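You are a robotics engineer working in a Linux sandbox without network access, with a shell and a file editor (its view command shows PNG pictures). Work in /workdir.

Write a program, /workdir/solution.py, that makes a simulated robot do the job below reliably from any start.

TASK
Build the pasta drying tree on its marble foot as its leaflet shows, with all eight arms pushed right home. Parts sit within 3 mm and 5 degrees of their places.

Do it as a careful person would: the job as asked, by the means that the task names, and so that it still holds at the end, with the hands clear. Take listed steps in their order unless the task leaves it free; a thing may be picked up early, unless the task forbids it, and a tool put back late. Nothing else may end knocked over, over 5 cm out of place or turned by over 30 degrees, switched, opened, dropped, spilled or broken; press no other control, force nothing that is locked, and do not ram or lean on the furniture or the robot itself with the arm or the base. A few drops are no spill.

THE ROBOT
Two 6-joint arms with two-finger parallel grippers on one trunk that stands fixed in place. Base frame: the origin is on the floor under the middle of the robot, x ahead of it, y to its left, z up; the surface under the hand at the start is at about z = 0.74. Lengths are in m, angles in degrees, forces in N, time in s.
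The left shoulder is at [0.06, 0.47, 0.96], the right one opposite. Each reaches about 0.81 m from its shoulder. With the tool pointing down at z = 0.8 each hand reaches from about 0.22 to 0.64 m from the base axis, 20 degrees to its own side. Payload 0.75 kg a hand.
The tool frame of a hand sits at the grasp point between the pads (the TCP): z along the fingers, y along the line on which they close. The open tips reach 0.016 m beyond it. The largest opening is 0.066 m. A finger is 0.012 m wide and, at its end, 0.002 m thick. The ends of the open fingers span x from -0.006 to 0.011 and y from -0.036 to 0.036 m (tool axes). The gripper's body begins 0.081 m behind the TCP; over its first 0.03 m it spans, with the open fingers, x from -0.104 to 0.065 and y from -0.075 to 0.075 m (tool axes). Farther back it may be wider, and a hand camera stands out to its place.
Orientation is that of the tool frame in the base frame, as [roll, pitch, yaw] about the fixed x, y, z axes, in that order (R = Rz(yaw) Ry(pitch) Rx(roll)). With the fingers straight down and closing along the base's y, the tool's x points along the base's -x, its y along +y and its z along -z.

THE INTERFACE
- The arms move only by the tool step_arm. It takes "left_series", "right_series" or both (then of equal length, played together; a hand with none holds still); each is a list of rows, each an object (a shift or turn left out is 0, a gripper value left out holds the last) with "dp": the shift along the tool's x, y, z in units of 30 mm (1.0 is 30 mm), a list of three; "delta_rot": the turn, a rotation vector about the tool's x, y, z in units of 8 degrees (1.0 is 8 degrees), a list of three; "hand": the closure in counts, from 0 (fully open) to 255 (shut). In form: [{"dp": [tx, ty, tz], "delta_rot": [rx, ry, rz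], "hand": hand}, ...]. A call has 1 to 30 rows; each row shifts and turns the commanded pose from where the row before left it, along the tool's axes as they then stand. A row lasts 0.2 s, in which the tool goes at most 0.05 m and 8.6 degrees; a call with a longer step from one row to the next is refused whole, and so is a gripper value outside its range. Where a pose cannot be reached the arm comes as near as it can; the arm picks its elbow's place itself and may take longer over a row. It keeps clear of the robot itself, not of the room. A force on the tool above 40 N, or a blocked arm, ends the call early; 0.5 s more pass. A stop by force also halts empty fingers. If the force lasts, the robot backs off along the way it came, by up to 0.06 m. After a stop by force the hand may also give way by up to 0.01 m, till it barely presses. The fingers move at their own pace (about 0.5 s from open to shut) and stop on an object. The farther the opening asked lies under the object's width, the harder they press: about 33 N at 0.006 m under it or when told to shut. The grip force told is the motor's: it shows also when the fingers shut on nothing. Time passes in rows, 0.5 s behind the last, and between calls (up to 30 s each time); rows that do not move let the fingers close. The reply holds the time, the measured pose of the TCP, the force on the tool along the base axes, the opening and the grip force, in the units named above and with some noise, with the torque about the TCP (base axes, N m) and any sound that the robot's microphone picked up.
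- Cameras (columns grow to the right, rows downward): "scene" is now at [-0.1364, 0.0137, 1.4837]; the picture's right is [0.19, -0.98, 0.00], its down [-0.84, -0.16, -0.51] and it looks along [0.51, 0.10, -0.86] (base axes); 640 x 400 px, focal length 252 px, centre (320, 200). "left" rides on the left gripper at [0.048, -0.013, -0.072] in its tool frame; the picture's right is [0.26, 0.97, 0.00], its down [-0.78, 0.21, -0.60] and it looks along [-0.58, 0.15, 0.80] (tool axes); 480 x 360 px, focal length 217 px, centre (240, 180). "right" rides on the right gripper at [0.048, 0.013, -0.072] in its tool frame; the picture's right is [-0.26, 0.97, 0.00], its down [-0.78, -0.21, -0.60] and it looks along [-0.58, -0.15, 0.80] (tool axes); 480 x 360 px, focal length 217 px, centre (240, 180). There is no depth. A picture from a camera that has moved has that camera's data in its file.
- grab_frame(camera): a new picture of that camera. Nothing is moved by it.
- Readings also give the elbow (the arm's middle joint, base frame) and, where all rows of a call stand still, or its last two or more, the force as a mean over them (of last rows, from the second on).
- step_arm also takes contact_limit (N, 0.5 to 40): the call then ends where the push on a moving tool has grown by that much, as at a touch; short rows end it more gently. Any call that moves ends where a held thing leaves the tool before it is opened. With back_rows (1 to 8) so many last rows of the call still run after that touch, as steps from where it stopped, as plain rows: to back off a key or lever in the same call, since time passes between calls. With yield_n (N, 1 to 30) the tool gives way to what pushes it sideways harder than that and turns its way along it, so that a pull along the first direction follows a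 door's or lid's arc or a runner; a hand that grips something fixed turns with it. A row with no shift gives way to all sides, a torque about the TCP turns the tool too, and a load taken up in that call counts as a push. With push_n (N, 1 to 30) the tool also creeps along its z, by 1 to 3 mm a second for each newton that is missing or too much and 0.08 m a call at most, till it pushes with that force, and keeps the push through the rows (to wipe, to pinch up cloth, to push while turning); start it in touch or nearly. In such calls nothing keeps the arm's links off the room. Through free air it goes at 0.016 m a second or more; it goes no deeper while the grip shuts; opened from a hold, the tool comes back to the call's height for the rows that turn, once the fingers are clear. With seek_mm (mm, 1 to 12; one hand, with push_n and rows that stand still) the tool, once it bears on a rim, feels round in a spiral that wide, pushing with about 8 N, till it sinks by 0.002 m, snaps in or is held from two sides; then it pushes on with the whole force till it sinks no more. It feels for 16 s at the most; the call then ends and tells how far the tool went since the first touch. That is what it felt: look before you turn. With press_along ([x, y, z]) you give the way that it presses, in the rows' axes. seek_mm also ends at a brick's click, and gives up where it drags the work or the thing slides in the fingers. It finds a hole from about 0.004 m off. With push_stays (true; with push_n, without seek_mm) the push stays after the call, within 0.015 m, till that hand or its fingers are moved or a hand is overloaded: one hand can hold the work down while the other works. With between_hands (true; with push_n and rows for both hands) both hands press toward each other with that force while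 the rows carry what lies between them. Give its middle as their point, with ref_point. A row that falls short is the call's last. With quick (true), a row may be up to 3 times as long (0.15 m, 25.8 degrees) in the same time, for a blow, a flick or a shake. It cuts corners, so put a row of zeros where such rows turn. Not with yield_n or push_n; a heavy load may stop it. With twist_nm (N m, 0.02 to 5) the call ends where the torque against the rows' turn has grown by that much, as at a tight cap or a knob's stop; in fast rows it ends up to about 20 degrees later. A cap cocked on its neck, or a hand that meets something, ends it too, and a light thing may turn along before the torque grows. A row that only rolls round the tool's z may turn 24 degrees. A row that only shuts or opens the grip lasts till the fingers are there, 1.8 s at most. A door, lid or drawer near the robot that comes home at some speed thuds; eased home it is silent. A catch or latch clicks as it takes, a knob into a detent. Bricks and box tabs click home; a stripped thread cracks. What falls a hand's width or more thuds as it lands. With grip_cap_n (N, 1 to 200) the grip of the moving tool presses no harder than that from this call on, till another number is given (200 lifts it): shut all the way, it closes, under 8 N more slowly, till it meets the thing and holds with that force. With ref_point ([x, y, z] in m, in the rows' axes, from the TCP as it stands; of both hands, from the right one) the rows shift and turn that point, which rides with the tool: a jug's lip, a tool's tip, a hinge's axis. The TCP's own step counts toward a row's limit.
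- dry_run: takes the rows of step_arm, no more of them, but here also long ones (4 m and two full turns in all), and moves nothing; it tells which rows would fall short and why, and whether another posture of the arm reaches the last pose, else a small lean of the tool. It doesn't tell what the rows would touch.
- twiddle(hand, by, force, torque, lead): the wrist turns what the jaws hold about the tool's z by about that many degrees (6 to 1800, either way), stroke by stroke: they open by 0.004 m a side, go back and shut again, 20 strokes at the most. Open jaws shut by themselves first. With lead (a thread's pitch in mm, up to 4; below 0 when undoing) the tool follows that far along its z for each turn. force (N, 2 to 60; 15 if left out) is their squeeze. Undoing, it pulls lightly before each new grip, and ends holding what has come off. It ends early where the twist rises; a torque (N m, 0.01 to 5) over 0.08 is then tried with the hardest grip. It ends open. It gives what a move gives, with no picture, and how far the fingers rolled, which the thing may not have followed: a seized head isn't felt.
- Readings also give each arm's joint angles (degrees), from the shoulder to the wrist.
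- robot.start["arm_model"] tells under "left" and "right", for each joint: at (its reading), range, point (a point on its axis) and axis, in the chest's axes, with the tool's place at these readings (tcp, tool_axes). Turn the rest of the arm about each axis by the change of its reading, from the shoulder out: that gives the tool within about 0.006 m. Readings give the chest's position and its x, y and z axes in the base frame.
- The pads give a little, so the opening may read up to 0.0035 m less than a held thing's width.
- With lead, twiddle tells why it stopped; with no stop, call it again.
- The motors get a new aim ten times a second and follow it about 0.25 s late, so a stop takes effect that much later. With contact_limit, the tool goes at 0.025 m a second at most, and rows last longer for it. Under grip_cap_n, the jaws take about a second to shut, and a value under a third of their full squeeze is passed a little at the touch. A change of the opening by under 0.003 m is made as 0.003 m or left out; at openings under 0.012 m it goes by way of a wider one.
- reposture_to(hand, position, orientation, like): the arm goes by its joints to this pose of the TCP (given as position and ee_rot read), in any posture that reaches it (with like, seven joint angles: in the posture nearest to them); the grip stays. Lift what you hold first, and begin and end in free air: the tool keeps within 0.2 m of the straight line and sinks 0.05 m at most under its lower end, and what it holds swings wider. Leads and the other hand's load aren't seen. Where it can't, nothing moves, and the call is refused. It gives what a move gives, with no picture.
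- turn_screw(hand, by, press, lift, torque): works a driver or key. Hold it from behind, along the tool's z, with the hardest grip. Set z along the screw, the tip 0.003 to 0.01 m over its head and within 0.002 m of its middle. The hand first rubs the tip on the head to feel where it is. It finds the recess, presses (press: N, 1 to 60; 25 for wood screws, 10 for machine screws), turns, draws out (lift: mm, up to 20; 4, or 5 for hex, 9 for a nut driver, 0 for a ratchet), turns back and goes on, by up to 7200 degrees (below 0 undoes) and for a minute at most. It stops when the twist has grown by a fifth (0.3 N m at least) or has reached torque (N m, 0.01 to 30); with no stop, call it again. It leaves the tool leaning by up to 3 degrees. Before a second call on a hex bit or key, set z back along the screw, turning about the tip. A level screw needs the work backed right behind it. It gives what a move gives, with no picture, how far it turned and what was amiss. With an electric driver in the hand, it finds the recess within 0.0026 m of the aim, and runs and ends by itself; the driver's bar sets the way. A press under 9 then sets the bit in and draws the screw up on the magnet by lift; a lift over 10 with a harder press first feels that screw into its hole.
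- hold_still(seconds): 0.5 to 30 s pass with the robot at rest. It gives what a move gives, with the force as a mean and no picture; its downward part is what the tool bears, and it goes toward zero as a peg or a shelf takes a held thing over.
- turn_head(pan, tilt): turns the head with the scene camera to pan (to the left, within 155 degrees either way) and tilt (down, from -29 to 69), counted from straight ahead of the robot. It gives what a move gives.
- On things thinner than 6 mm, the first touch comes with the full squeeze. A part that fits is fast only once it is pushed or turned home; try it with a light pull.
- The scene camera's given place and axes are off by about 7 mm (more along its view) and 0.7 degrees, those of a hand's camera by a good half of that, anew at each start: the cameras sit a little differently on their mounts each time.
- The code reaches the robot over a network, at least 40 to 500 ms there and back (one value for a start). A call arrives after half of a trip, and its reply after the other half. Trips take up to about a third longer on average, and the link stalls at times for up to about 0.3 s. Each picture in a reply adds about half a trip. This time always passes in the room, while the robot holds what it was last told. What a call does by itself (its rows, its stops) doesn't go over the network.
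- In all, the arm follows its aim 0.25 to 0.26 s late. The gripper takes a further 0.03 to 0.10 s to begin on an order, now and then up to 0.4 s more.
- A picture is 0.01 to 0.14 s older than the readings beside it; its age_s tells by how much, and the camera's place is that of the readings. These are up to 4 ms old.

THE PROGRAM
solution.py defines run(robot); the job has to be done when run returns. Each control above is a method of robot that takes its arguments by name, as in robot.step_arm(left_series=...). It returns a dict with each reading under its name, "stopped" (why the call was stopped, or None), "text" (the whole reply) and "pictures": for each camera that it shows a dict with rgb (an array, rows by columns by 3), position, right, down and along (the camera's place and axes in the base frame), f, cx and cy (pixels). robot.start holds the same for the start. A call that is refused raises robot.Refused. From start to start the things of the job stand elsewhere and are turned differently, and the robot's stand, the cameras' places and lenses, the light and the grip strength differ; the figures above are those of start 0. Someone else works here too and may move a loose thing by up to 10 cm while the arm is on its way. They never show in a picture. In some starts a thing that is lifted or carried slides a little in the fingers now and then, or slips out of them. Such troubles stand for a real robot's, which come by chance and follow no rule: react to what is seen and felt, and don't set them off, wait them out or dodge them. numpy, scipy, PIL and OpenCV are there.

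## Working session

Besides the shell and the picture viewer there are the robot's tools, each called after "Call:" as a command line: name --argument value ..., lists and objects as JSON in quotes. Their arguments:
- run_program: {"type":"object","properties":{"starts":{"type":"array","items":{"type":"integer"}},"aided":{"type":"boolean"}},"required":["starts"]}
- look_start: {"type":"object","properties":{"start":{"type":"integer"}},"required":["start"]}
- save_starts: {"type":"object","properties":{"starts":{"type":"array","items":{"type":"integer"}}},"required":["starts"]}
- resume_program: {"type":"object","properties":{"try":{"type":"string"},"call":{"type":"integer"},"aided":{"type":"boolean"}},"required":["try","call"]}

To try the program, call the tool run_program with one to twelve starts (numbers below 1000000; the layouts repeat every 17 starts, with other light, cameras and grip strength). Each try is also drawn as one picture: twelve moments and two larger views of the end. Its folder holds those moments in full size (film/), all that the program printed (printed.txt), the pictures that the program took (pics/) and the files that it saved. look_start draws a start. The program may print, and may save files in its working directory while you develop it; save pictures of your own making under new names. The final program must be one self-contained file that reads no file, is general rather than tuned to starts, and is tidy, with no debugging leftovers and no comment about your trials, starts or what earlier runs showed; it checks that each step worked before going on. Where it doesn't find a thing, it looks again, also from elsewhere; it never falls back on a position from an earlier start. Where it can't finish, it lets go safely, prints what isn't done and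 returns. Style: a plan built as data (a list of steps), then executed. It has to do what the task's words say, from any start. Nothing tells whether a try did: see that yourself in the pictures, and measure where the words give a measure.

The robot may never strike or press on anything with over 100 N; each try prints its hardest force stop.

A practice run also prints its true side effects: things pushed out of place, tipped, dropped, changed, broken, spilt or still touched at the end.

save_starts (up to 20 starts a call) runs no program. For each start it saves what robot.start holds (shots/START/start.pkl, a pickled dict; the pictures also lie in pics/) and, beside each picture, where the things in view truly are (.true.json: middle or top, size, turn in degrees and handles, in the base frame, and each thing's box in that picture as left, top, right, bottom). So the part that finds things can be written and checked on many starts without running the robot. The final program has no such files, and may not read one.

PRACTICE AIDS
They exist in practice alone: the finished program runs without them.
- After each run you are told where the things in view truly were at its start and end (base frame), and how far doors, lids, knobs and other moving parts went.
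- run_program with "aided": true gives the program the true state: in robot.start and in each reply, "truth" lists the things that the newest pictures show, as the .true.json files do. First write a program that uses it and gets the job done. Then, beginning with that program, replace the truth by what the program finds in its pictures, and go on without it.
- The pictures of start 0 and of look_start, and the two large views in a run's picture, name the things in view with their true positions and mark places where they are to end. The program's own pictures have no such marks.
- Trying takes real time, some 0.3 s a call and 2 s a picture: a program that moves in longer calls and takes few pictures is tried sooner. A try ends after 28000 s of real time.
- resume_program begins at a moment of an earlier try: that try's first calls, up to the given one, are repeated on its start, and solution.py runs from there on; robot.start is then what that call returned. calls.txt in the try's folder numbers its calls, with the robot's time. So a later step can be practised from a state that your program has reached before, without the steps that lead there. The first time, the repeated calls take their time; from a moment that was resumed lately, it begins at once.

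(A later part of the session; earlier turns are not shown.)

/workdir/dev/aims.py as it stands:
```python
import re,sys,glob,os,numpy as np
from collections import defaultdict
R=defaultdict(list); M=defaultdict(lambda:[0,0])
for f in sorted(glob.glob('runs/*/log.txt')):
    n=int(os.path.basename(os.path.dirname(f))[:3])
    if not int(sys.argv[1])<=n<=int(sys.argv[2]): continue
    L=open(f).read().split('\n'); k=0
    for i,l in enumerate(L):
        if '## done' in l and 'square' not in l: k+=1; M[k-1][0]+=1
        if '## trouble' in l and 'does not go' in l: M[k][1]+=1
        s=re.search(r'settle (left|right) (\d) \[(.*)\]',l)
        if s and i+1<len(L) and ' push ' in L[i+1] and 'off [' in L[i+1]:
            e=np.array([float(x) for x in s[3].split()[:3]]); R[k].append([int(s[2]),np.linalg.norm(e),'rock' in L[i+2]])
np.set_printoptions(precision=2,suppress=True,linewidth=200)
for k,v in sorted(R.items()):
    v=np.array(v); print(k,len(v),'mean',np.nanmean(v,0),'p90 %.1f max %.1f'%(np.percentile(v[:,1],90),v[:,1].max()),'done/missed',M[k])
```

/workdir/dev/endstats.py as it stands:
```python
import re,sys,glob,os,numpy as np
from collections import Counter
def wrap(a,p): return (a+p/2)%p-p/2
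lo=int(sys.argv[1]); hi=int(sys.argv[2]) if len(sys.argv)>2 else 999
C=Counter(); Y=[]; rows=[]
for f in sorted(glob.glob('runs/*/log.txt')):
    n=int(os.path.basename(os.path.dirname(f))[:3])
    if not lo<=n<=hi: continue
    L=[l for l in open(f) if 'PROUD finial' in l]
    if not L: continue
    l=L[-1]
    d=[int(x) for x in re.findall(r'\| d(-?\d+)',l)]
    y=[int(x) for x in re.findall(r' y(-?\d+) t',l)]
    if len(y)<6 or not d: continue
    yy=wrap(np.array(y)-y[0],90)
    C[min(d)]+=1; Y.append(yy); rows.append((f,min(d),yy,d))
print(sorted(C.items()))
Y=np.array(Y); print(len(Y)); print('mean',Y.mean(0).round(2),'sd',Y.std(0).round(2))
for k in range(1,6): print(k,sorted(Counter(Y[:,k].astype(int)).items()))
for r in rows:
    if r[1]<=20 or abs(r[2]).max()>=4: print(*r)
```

Call:
run_program --starts '[292,273,291,295,296,297,298,299,300,301,302,303]' --aided true

```text
start 292: the program ran to its end; ended at 1320 s after 582 calls; force stops 0; side effects: none; picture: runs/063_start292/film.png
truly, at the start (base frame, m): marble foot middle [0.411, 0.025, 0.76], turned -116.0 degrees; tall column middle [0.372, 0.262, 0.812], turned -9.0 degrees; dark hub middle [0.263, 0.369, 0.765], turned 145.0 degrees; short spacer middle [0.33, 0.177, 0.767], turned 122.0 degrees; teal hub middle [0.461, 0.332, 0.765], turned 152.0 degrees; ball finial middle [0.22, 0.211, 0.766], turned 97.0 degrees; drying arm middle [0.237, -0.288, 0.761], turned 0.0 degrees; drying arm middle [0.27, -0.275, 0.761], turned 0.0 degrees; drying arm middle [0.302, -0.263, 0.761], turned 0.0 degrees; drying arm middle [0.335, -0.25, 0.761], turned 0.0 degrees; drying arm middle [0.368, -0.238, 0.761], turned 0.0 degrees; drying arm middle [0.4, -0.225, 0.761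], turned 0.0 degrees; drying arm middle [0.433, -0.213, 0.761], turned 0.0 degrees; drying arm middle [0.466, -0.2, 0.761], turned 0.0 degrees; arm rest middle [0.351, -0.244, 0.75], turned -69.0 degrees; leaflet middle [0.638, -0.175, 0.873], turned -92.0 degrees
truly, at the end (base frame, m): marble foot middle [0.365, 0.025, 0.76], turned -47.0 degrees; tall column middle [0.365, 0.025, 0.838], turned 43.0 degrees; dark hub middle [0.365, 0.025, 0.921], turned -47.0 degrees; short spacer middle [0.365, 0.024, 0.959], turned -137.0 degrees; teal hub middle [0.365, 0.024, 0.997], turned -137.0 degrees; ball finial middle [0.365, 0.024, 1.034], turned 44.0 degrees; drying arm middle [0.447, 0.024, 0.919], turned 179.0 degrees; drying arm middle [0.365, 0.107, 0.919], turned -91.0 degrees; drying arm middle [0.284, 0.025, 0.919], turned -1.0 degrees; drying arm middle [0.365, -0.057, 0.919], turned 89.0 degrees; drying arm middle [0.42, -0.036, 0.995], turned 133.0 degrees; drying arm middle [0.425, 0.079, 0.995], turned -137.0 degrees; drying arm middle [0.31, 0.084, 0.995], turned -47.0 degrees; drying arm middle [0.305, -0.031, 0.995], turned 43.0 degrees; arm rest middle [0.352, -0.244, 0.75], turned -69.0 degrees
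[325] trouble (put the spacer on the dark hub): the spacer was not seen where it should be
[582] calls 582 pics 139 cpu 81

start 273: the program ran to its end; ended at 1376 s after 611 calls; force stops 0; side effects: none; picture: runs/063_start273/film.png
truly, at the start (base frame, m): marble foot middle [0.497, -0.041, 0.76], turned -116.0 degrees; tall column middle [0.452, 0.168, 0.812], turned 16.0 degrees; dark hub middle [0.373, 0.223, 0.765], turned 135.0 degrees; short spacer middle [0.511, 0.27, 0.767], turned -82.0 degrees; teal hub middle [0.346, -0.082, 0.765], turned 19.0 degrees; ball finial middle [0.452, 0.345, 0.766], turned 19.0 degrees; drying arm middle [0.364, -0.307, 0.761], turned 0.0 degrees; drying arm middle [0.398, -0.302, 0.761], turned 0.0 degrees; drying arm middle [0.433, -0.297, 0.761], turned 0.0 degrees; drying arm middle [0.467, -0.292, 0.761], turned 0.0 degrees; drying arm middle [0.502, -0.286, 0.761], turned 0.0 degrees; drying arm middle [0.537, -0.281, 0.761], turned 0.0 degrees; drying arm middle [0.571, -0.276, 0.761], turned 0.0 degrees; drying arm middle [0.606, -0.271, 0.761], turned 0.0 degrees; arm rest middle [0.485, -0.289, 0.75], turned -82.0 degrees; leaflet middle [0.749, -0.22, 0.873], turned -90.0 degrees
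truly, at the end (base frame, m): marble foot middle [0.429, -0.001, 0.76], turned -46.0 degrees; tall column middle [0.429, -0.001, 0.838], turned 134.0 degrees; dark hub middle [0.429, -0.001, 0.921], turned 135.0 degrees; short spacer middle [0.429, -0.001, 0.959], turned -45.0 degrees; teal hub middle [0.429, -0.001, 0.997], turned 44.0 degrees; ball finial middle [0.429, -0.001, 1.034], turned 45.0 degrees; drying arm middle [0.511, 0.001, 0.919], turned -180.0 degrees; drying arm middle [0.427, 0.08, 0.919], turned -90.0 degrees; drying arm middle [0.347, -0.003, 0.919], turned 0.0 degrees; drying arm middle [0.431, -0.083, 0.919], turned 90.0 degrees; drying arm middle [0.485, -0.06, 0.995], turned 134.0 degrees; drying arm middle [0.487, 0.055, 0.995], turned -136.0 degrees; drying arm middle [0.373, 0.057, 0.995], turned -46.0 degrees; drying arm middle [0.372, -0.059, 0.995], turned 131.0 degrees
[103] trouble (put the dark hub on the column): the dark hub slipped in the left hand
[611] calls 611 pics 140 cpu 84

start 291: the program ran to its end; ended at 1330 s after 649 calls; force stops 0; side effects: none; picture: runs/063_start291/film.png
truly, at the start (base frame, m): marble foot middle [0.437, 0.084, 0.76], turned -116.0 degrees; tall column middle [0.584, 0.178, 0.812], turned -52.0 degrees; dark hub middle [0.422, 0.32, 0.765], turned 42.0 degrees; short spacer middle [0.498, 0.39, 0.767], turned -93.0 degrees; teal hub middle [0.546, 0.29, 0.765], turned 43.0 degrees; ball finial middle [0.4, 0.226, 0.766], turned 70.0 degrees; drying arm middle [0.352, -0.114, 0.761], turned 0.0 degrees; drying arm middle [0.386, -0.124, 0.761], turned 0.0 degrees; drying arm middle [0.419, -0.133, 0.761], turned 0.0 degrees; drying arm middle [0.453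, -0.143, 0.761], turned 0.0 degrees; drying arm middle [0.487, -0.152, 0.761], turned 0.0 degrees; drying arm middle [0.521, -0.161, 0.761], turned 0.0 degrees; drying arm middle [0.554, -0.171, 0.761], turned 0.0 degrees; drying arm middle [0.588, -0.18, 0.761], turned 0.0 degrees; arm rest middle [0.47, -0.147, 0.75], turned -106.0 degrees
truly, at the end (base frame, m): marble foot middle [0.44, 0.088, 0.76], turned -36.0 degrees; tall column middle [0.44, 0.088, 0.838], turned 53.0 degrees; dark hub middle [0.44, 0.088, 0.921], turned 54.0 degrees; short spacer middle [0.44, 0.088, 0.959], turned -37.0 degrees; teal hub middle [0.44, 0.088, 0.997], turned 142.0 degrees; ball finial middle [0.439, 0.088, 1.034], turned 142.0 degrees; drying arm middle [0.425, 0.168, 0.919], turned -81.0 degrees; drying arm middle [0.52, 0.102, 0.919], turned -171.0 degrees; drying arm middle [0.359, 0.074, 0.919], turned 9.0 degrees; drying arm middle [0.454, 0.008, 0.919], turned -174.0 degrees; drying arm middle [0.504, 0.038, 0.995], turned 142.0 degrees; drying arm middle [0.489, 0.153, 0.995], turned -127.0 degrees; drying arm middle [0.376, 0.138, 0.995], turned -38.0 degrees; drying arm middle [0.39, 0.024, 0.995], turned 52.0 degrees
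[69] trouble (make room for the tree): the finial was not seen where it should be
[467] trouble (push arm 2 of 4 home in the teal hub): the arm 4 is not seen to lie right in the right hand
[649] calls 649 pics 159 cpu 92

start 295: the program ran to its end; ended at 1122 s after 534 calls; force stops 0; side effects: none; picture: runs/063_start295/film.png
truly, at the start (base frame, m): marble foot middle [0.385, 0.021, 0.76], turned -90.0 degrees; tall column middle [0.459, 0.196, 0.812], turned -146.0 degrees; dark hub middle [0.533, -0.007, 0.765], turned 164.0 degrees; short spacer middle [0.436, 0.314, 0.767], turned 58.0 degrees; teal hub middle [0.53, 0.114, 0.765], turned -104.0 degrees; ball finial middle [0.543, 0.317, 0.766], turned 117.0 degrees; drying arm middle [0.284, -0.232, 0.761], turned 0.0 degrees; drying arm middle [0.319, -0.234, 0.761], turned 0.0 degrees; drying arm middle [0.354, -0.236, 0.761], turned 0.0 degrees; drying arm middle [0.389, -0.237, 0.761], turned 0.0 degrees; drying arm middle [0.424, -0.239, 0.761], turned 0.0 degrees; drying arm middle [0.459, -0.24, 0.761], turned 0.0 degrees; drying arm middle [0.494, -0.242, 0.761], turned 0.0 degrees; drying arm middle [0.529, -0.243, 0.761], turned 0.0 degrees; arm rest middle [0.406, -0.238, 0.75], turned -93.0 degrees; leaflet middle [0.694, -0.177, 0.873], turned -89.0 degrees
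truly, at the end (base frame, m): marble foot middle [0.388, 0.024, 0.76], turned 45.0 degrees; tall column middle [0.388, 0.024, 0.838], turned -135.0 degrees; dark hub middle [0.388, 0.024, 0.921], turned -45.0 degrees; short spacer middle [0.388, 0.024, 0.959], turned 135.0 degrees; teal hub middle [0.388, 0.024, 0.997], turned 44.0 degrees; ball finial middle [0.388, 0.024, 1.034], turned 44.0 degrees; drying arm middle [0.469, 0.026, 0.919], turned -179.0 degrees; drying arm middle [0.385, 0.105, 0.919], turned -89.0 degrees; drying arm middle [0.307, 0.021, 0.919], turned 1.0 degrees; drying arm middle [0.391, -0.058, 0.919], turned 91.0 degrees; drying arm middle [0.444, -0.035, 0.995], turned 134.0 degrees; drying arm middle [0.447, 0.08, 0.995], turned -136.0 degrees; drying arm middle [0.332, 0.082, 0.995], turned -46.0 degrees; drying arm middle [0.33, -0.032, 0.995], turned 44.0 degrees
[534] calls 534 pics 134 cpu 81

start 296: the program ran to its end; ended at 1280 s after 602 calls; force stops 0; side effects: none; picture: runs/063_start296/film.png
truly, at the start (base frame, m): marble foot middle [0.32, -0.057, 0.76], turned -83.0 degrees; tall column middle [0.38, 0.242, 0.812], turned -6.0 degrees; dark hub middle [0.277, 0.326, 0.765], turned 88.0 degrees; short spacer middle [0.498, 0.088, 0.767], turned 150.0 degrees; teal hub middle [0.331, 0.13, 0.765], turned 128.0 degrees; ball finial middle [0.238, 0.121, 0.766], turned -81.0 degrees; drying arm middle [0.248, -0.308, 0.761], turned 0.0 degrees; drying arm middle [0.283, -0.31, 0.761], turned 0.0 degrees; drying arm middle [0.318, -0.313, 0.761], turned 0.0 degrees; drying arm middle [0.353, -0.316, 0.761], turned 0.0 degrees; drying arm middle [0.388, -0.319, 0.761], turned 0.0 degrees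; drying arm middle [0.423, -0.321, 0.761], turned 0.0 degrees; drying arm middle [0.458, -0.324, 0.761], turned 0.0 degrees; drying arm middle [0.492, -0.327, 0.761], turned 0.0 degrees; arm rest middle [0.37, -0.317, 0.75], turned -94.0 degrees; leaflet middle [0.654, -0.279, 0.873], turned -90.0 degrees
truly, at the end (base frame, m): marble foot middle [0.324, -0.052, 0.76], turned 36.0 degrees; tall column middle [0.324, -0.052, 0.838], turned 126.0 degrees; dark hub middle [0.324, -0.052, 0.921], turned -145.0 degrees; short spacer middle [0.324, -0.052, 0.959], turned 125.0 degrees; teal hub middle [0.324, -0.052, 0.997], turned -55.0 degrees; ball finial middle [0.324, -0.052, 1.034], turned 35.0 degrees; drying arm middle [0.405, -0.064, 0.919], turned 171.0 degrees; drying arm middle [0.336, 0.028, 0.919], turned -99.0 degrees; drying arm middle [0.243, -0.041, 0.919], turned -9.0 degrees; drying arm middle [0.313, -0.133, 0.919], turned 81.0 degrees; drying arm middle [0.369, -0.119, 0.995], turned 124.0 degrees; drying arm middle [0.391, -0.007, 0.995], turned -146.0 degrees; drying arm middle [0.278, 0.015, 0.995], turned -55.0 degrees; drying arm middle [0.257, -0.098, 0.995], turned 34.0 degrees; arm rest middle [0.377, -0.318, 0.75], turned -94.0 degrees
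[475] trouble (push arm 3 of 4 home in the teal hub): the arm 3 is not seen to lie right in the right hand
[602] calls 602 pics 150 cpu 81

start 297: the program ran to its end; ended at 1460 s after 645 calls; force stops 0; side effects: none; picture: runs/063_start297/film.png
truly, at the start (base frame, m): marble foot middle [0.385, -0.126, 0.76], turned -154.0 degrees; tall column middle [0.524, 0.3, 0.812], turned -17.0 degrees; dark hub middle [0.325, 0.267, 0.765], turned 166.0 degrees; short spacer middle [0.514, 0.115, 0.767], turned -25.0 degrees; teal hub middle [0.515, 0.028, 0.765], turned 176.0 degrees; ball finial middle [0.509, 0.225, 0.766], turned -60.0 degrees; drying arm middle [0.318, -0.359, 0.761], turned 0.0 degrees; drying arm middle [0.353, -0.36, 0.761], turned 0.0 degrees; drying arm middle [0.388, -0.361, 0.761], turned 0.0 degrees; drying arm middle [0.423, -0.361, 0.761], turned 0.0 degrees; drying arm middle [0.458, -0.362, 0.761], turned 0.0 degrees; drying arm middle [0.493, -0.363, 0.761], turned 0.0 degrees; drying arm middle [0.528, -0.363, 0.761], turned 0.0 degrees; drying arm middle [0.563, -0.364, 0.761], turned 0.0 degrees; arm rest middle [0.44, -0.362, 0.75], turned -91.0 degrees
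truly, at the end (base frame, m): marble foot middle [0.374, -0.035, 0.76], turned -48.0 degrees; tall column middle [0.374, -0.035, 0.838], turned 41.0 degrees; dark hub middle [0.374, -0.035, 0.921], turned -47.0 degrees; short spacer middle [0.374, -0.035, 0.959], turned 42.0 degrees; teal hub middle [0.374, -0.035, 0.997], turned -139.0 degrees; ball finial middle [0.374, -0.034, 1.034], turned -139.0 degrees; drying arm middle [0.455, -0.036, 0.919], turned 178.0 degrees; drying arm middle [0.375, 0.047, 0.919], turned -92.0 degrees; drying arm middle [0.292, -0.033, 0.919], turned -2.0 degrees; drying arm middle [0.372, -0.116, 0.919], turned 88.0 degrees; drying arm middle [0.426, -0.097, 0.995], turned 131.0 degrees; drying arm middle [0.435, 0.019, 0.995], turned -139.0 degrees; drying arm middle [0.32, 0.027, 0.995], turned -49.0 degrees; drying arm middle [0.312, -0.087, 0.995], turned 41.0 degrees; arm rest middle [0.441, -0.362, 0.75], turned -91.0 degrees
[91] trouble (bring the foot within reach): the foot slipped in the left hand
[645] calls 645 pics 146 cpu 87

start 298: the program ran to its end; ended at 1162 s after 583 calls; force stops 0; side effects: none; picture: runs/063_start298/film.png
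truly, at the start (base frame, m): marble foot middle [0.528, -0.201, 0.76], turned 156.0 degrees; tall column middle [0.541, -0.041, 0.812], turned -84.0 degrees; dark hub middle [0.578, 0.095, 0.765], turned -117.0 degrees; short spacer middle [0.43, 0.268, 0.767], turned -32.0 degrees; teal hub middle [0.46, 0.118, 0.765], turned -74.0 degrees; ball finial middle [0.635, 0.296, 0.766], turned 76.0 degrees; drying arm middle [0.365, -0.41, 0.761], turned 0.0 degrees; drying arm middle [0.4, -0.411, 0.761], turned 0.0 degrees; drying arm middle [0.435, -0.412, 0.761], turned 0.0 degrees; drying arm middle [0.47, -0.413, 0.761], turned 0.0 degrees; drying arm middle [0.505, -0.415, 0.761], turned 0.0 degrees; drying arm middle [0.54, -0.416, 0.761], turned 0.0 degrees; drying arm middle [0.575, -0.417, 0.761], turned 0.0 degrees; drying arm middle [0.61, -0.418, 0.761], turned 0.0 degrees; arm rest middle [0.488, -0.414, 0.75], turned -92.0 degrees
truly, at the end (base frame, m): marble foot middle [0.42, -0.009, 0.76], turned -45.0 degrees; tall column middle [0.42, -0.009, 0.838], turned 45.0 degrees; dark hub middle [0.421, -0.009, 0.921], turned -44.0 degrees; short spacer middle [0.421, -0.009, 0.959], turned 46.0 degrees; teal hub middle [0.421, -0.009, 0.997], turned -44.0 degrees; ball finial middle [0.421, -0.009, 1.034], turned 46.0 degrees; drying arm middle [0.502, -0.005, 0.919], turned -178.0 degrees; drying arm middle [0.417, 0.073, 0.919], turned -88.0 degrees; drying arm middle [0.339, -0.012, 0.919], turned 2.0 degrees; drying arm middle [0.424, -0.09, 0.919], turned 92.0 degrees; drying arm middle [0.479, -0.065, 0.995], turned 136.0 degrees; drying arm middle [0.478, 0.049, 0.995], turned -135.0 degrees; drying arm middle [0.363, 0.048, 0.995], turned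 -45.0 degrees; drying arm middle [0.364, -0.066, 0.995], turned 46.0 degrees; arm rest middle [0.488, -0.414, 0.75], turned -92.0 degrees
[66] trouble (bring the foot within reach): the foot slipped in the right hand
[583] calls 583 pics 141 cpu 78

start 299: the program ran to its end; ended at 1210 s after 609 calls; force stops 0; side effects: none; picture: runs/063_start299/film.png
truly, at the start (base frame, m): marble foot middle [0.592, 0.084, 0.76], turned 7.0 degrees; tall column middle [0.539, 0.215, 0.812], turned -3.0 degrees; dark hub middle [0.43, 0.099, 0.765], turned -98.0 degrees; short spacer middle [0.591, 0.31, 0.767], turned -44.0 degrees; teal hub middle [0.686, 0.382, 0.765], turned 150.0 degrees; ball finial middle [0.488, 0.406, 0.766], turned 172.0 degrees; drying arm middle [0.457, -0.254, 0.761], turned 0.0 degrees; drying arm middle [0.491, -0.262, 0.761], turned 0.0 degrees; drying arm middle [0.525, -0.269, 0.761], turned 0.0 degrees; drying arm middle [0.559, -0.276, 0.761], turned 0.0 degrees; drying arm middle [0.594, -0.283, 0.761], turned 0.0 degrees; drying arm middle [0.628, -0.29, 0.761], turned 0.0 degrees; drying arm middle [0.662, -0.297, 0.761], turned 0.0 degrees; drying arm middle [0.696, -0.304, 0.761], turned 0.0 degrees; arm rest middle [0.577, -0.279, 0.75], turned -102.0 degrees
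truly, at the end (base frame, m): marble foot middle [0.507, 0.077, 0.76], turned 147.0 degrees; tall column middle [0.507, 0.077, 0.838], turned 147.0 degrees; dark hub middle [0.507, 0.077, 0.921], turned -31.0 degrees; short spacer middle [0.507, 0.077, 0.959], turned 59.0 degrees; teal hub middle [0.507, 0.077, 0.997], turned 148.0 degrees; ball finial middle [0.507, 0.077, 1.034], turned -122.0 degrees; drying arm middle [0.586, 0.098, 0.919], turned -166.0 degrees; drying arm middle [0.486, 0.156, 0.919], turned -76.0 degrees; drying arm middle [0.428, 0.056, 0.919], turned 14.0 degrees; drying arm middle [0.528, -0.001, 0.919], turned 104.0 degrees; drying arm middle [0.576, 0.034, 0.995], turned 148.0 degrees; drying arm middle [0.551, 0.146, 0.995], turned -122.0 degrees; drying arm middle [0.439, 0.122, 0.995], turned -32.0 degrees; drying arm middle [0.465, 0.008, 0.995], turned 145.0 degrees
[49] trouble (bring the foot within reach): the foot slipped in the left hand
[609] calls 609 pics 138 cpu 75

start 300: the program ran to its end; ended at 1132 s after 569 calls; force stops 0; side effects: none; picture: runs/063_start300/film.png
truly, at the start (base frame, m): marble foot middle [0.411, -0.083, 0.76], turned -102.0 degrees; tall column middle [0.493, 0.049, 0.812], turned 121.0 degrees; dark hub middle [0.562, 0.122, 0.765], turned 3.0 degrees; short spacer middle [0.4, 0.31, 0.767], turned 59.0 degrees; teal hub middle [0.374, 0.121, 0.765], turned -41.0 degrees; ball finial middle [0.44, 0.23, 0.766], turned -104.0 degrees; drying arm middle [0.314, -0.283, 0.761], turned 0.0 degrees; drying arm middle [0.349, -0.283, 0.761], turned 0.0 degrees; drying arm middle [0.384, -0.282, 0.761], turned 0.0 degrees; drying arm middle [0.419, -0.281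, 0.761], turned 0.0 degrees; drying arm middle [0.454, -0.281, 0.761], turned 0.0 degrees; drying arm middle [0.489, -0.28, 0.761], turned 0.0 degrees; drying arm middle [0.524, -0.279, 0.761], turned 0.0 degrees; drying arm middle [0.559, -0.279, 0.761], turned 0.0 degrees; arm rest middle [0.437, -0.281, 0.75], turned -89.0 degrees; leaflet middle [0.742, -0.224, 0.873], turned -90.0 degrees
truly, at the end (base frame, m): marble foot middle [0.39, -0.025, 0.76], turned 41.0 degrees; tall column middle [0.39, -0.025, 0.838], turned -50.0 degrees; dark hub middle [0.39, -0.025, 0.921], turned 132.0 degrees; short spacer middle [0.39, -0.025, 0.959], turned 131.0 degrees; teal hub middle [0.39, -0.026, 0.997], turned -49.0 degrees; ball finial middle [0.391, -0.026, 1.034], turned -49.0 degrees; drying arm middle [0.472, -0.028, 0.919], turned 177.0 degrees; drying arm middle [0.393, 0.056, 0.919], turned -93.0 degrees; drying arm middle [0.309, -0.023, 0.919], turned -3.0 degrees; drying arm middle [0.388, -0.107, 0.919], turned 87.0 degrees; drying arm middle [0.444, -0.087, 0.995], turned 131.0 degrees; drying arm middle [0.452, 0.027, 0.995], turned -139.0 degrees; drying arm middle [0.338, 0.037, 0.995], turned -50.0 degrees; drying arm middle [0.329, -0.078, 0.995], turned 41.0 degrees
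[569] calls 569 pics 134 cpu 74

start 301: the program ran to its end; ended at 1408 s after 717 calls; force stops 0; side effects: none; picture: runs/063_start301/film.png
truly, at the start (base frame, m): marble foot middle [0.461, -0.119, 0.76], turned -67.0 degrees; tall column middle [0.403, 0.245, 0.812], turned 57.0 degrees; dark hub middle [0.336, 0.034, 0.765], turned -96.0 degrees; short spacer middle [0.313, 0.147, 0.767], turned 9.0 degrees; teal hub middle [0.31, -0.142, 0.765], turned -15.0 degrees; ball finial middle [0.452, 0.102, 0.766], turned -171.0 degrees; drying arm middle [0.282, -0.427, 0.761], turned 0.0 degrees; drying arm middle [0.314, -0.414, 0.761], turned 0.0 degrees; drying arm middle [0.346, -0.4, 0.761], turned 0.0 degrees; drying arm middle [0.379, -0.387, 0.761], turned 0.0 degrees; drying arm middle [0.411, -0.374, 0.761], turned 0.0 degrees; drying arm middle [0.443, -0.36, 0.761], turned 0.0 degrees; drying arm middle [0.476, -0.347, 0.761], turned 0.0 degrees; drying arm middle [0.508, -0.334, 0.761], turned 0.0 degrees; arm rest middle [0.395, -0.38, 0.75], turned -68.0 degrees; leaflet middle [0.716, -0.327, 0.873], turned -89.0 degrees
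truly, at the end (base frame, m): marble foot middle [0.392, -0.03, 0.76], turned 42.0 degrees; tall column middle [0.392, -0.03, 0.838], turned 42.0 degrees; dark hub middle [0.392, -0.03, 0.921], turned 134.0 degrees; short spacer middle [0.392, -0.03, 0.959], turned 134.0 degrees; teal hub middle [0.392, -0.03, 0.997], turned -137.0 degrees; ball finial middle [0.392, -0.03, 1.034], turned -137.0 degrees; drying arm middle [0.473, -0.029, 0.919], turned 179.0 degrees; drying arm middle [0.391, 0.052, 0.919], turned -91.0 degrees; drying arm middle [0.31, -0.03, 0.919], turned -1.0 degrees; drying arm middle [0.392, -0.111, 0.919], turned 89.0 degrees; drying arm middle [0.447, -0.089, 0.995], turned 133.0 degrees; drying arm middle [0.451, 0.026, 0.995], turned -137.0 degrees; drying arm middle [0.337, 0.03, 0.995], turned -47.0 degrees; drying arm middle [0.333, -0.085, 0.995], turned 43.0 degrees; arm rest middle [0.398, -0.38, 0.75], turned -67.0 degrees
[149] trouble (bring the foot within reach): the foot slipped in the right hand
[717] calls 717 pics 172 cpu 110

start 302: the program ran to its end; ended at 1337 s after 586 calls; force stops 0; side effects: none; picture: runs/063_start302/film.png
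truly, at the start (base frame, m): marble foot middle [0.442, 0.049, 0.76], turned 16.0 degrees; tall column middle [0.532, 0.43, 0.812], turned 176.0 degrees; dark hub middle [0.411, 0.479, 0.765], turned 130.0 degrees; short spacer middle [0.576, 0.068, 0.767], turned 90.0 degrees; teal hub middle [0.438, 0.326, 0.765], turned 13.0 degrees; ball finial middle [0.429, 0.197, 0.766], turned 49.0 degrees; drying arm middle [0.348, -0.18, 0.761], turned 0.0 degrees; drying arm middle [0.382, -0.186, 0.761], turned 0.0 degrees; drying arm middle [0.417, -0.191, 0.761], turned 0.0 degrees; drying arm middle [0.451, -0.197, 0.761], turned 0.0 degrees; drying arm middle [0.486, -0.202, 0.761], turned 0.0 degrees; drying arm middle [0.52, -0.208, 0.761], turned 0.0 degrees; drying arm middle [0.555, -0.213, 0.761], turned 0.0 degrees; drying arm middle [0.589, -0.219, 0.761], turned 0.0 degrees; arm rest middle [0.468, -0.2, 0.75], turned -99.0 degrees
truly, at the end (base frame, m): marble foot middle [0.443, 0.054, 0.76], turned 142.0 degrees; tall column middle [0.443, 0.054, 0.838], turned -39.0 degrees; dark hub middle [0.443, 0.054, 0.921], turned -129.0 degrees; short spacer middle [0.443, 0.054, 0.959], turned 140.0 degrees; teal hub middle [0.443, 0.053, 0.997], turned 140.0 degrees; ball finial middle [0.443, 0.053, 1.034], turned 140.0 degrees; drying arm middle [0.524, 0.064, 0.919], turned -174.0 degrees; drying arm middle [0.433, 0.134, 0.919], turned -84.0 degrees; drying arm middle [0.362, 0.044, 0.919], turned 6.0 degrees; drying arm middle [0.453, -0.027, 0.919], turned 96.0 degrees; drying arm middle [0.504, 0.0, 0.995], turned 140.0 degrees; drying arm middle [0.496, 0.115, 0.995], turned -131.0 degrees; drying arm middle [0.381, 0.105, 0.995], turned -40.0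 degrees; drying arm middle [0.39, -0.008, 0.995], turned 49.0 degrees
[48] trouble (make room for the tree): the finial was not seen where it should be
[447] trouble (push arm 2 of 4 home in the teal hub): the arm 4 is not quite home
[586] calls 586 pics 144 cpu 91

start 303: the program ran to its end; ended at 1420 s after 642 calls; force stops 0; side effects: none; picture: runs/063_start303/film.png
truly, at the start (base frame, m): marble foot middle [0.543, 0.048, 0.76], turned -77.0 degrees; tall column middle [0.46, 0.29, 0.812], turned -79.0 degrees; dark hub middle [0.576, 0.351, 0.765], turned 170.0 degrees; short spacer middle [0.594, 0.256, 0.767], turned -32.0 degrees; teal hub middle [0.478, 0.194, 0.765], turned 51.0 degrees; ball finial middle [0.371, 0.295, 0.766], turned 179.0 degrees; drying arm middle [0.392, -0.176, 0.761], turned 0.0 degrees; drying arm middle [0.424, -0.19, 0.761], turned 0.0 degrees; drying arm middle [0.456, -0.204, 0.761], turned 0.0 degrees; drying arm middle [0.488, -0.218, 0.761], turned 0.0 degrees; drying arm middle [0.52, -0.232, 0.761], turned 0.0 degrees; drying arm middle [0.552, -0.246, 0.761], turned 0.0 degrees; drying arm middle [0.584, -0.26, 0.761], turned 0.0 degrees; drying arm middle [0.616, -0.274, 0.761], turned 0.0 degrees; arm rest middle [0.504, -0.225, 0.75], turned -114.0 degrees
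truly, at the end (base frame, m): marble foot middle [0.498, 0.072, 0.76], turned 55.0 degrees; tall column middle [0.498, 0.072, 0.838], turned 55.0 degrees; dark hub middle [0.498, 0.072, 0.921], turned -34.0 degrees; short spacer middle [0.498, 0.071, 0.959], turned -124.0 degrees; teal hub middle [0.498, 0.071, 0.997], turned 55.0 degrees; ball finial middle [0.498, 0.071, 1.034], turned -124.0 degrees; drying arm middle [0.577, 0.089, 0.919], turned -168.0 degrees; drying arm middle [0.48, 0.151, 0.919], turned -78.0 degrees; drying arm middle [0.418, 0.053, 0.919], turned -73.0 degrees; drying arm middle [0.516, -0.008, 0.919], turned 102.0 degrees; drying arm middle [0.565, 0.025, 0.995], turned 146.0 degrees; drying arm middle [0.545, 0.138, 0.995], turned 149.0 degrees; drying arm middle [0.431, 0.118, 0.995], turned -35.0 degrees; drying arm middle [0.452, 0.004, 0.995], turned 55.0 degrees
[185] trouble (push arm 1 of 4 home in the dark hub): the arm 2 does not go into its fit
[642] calls 642 pics 149 cpu 82
```

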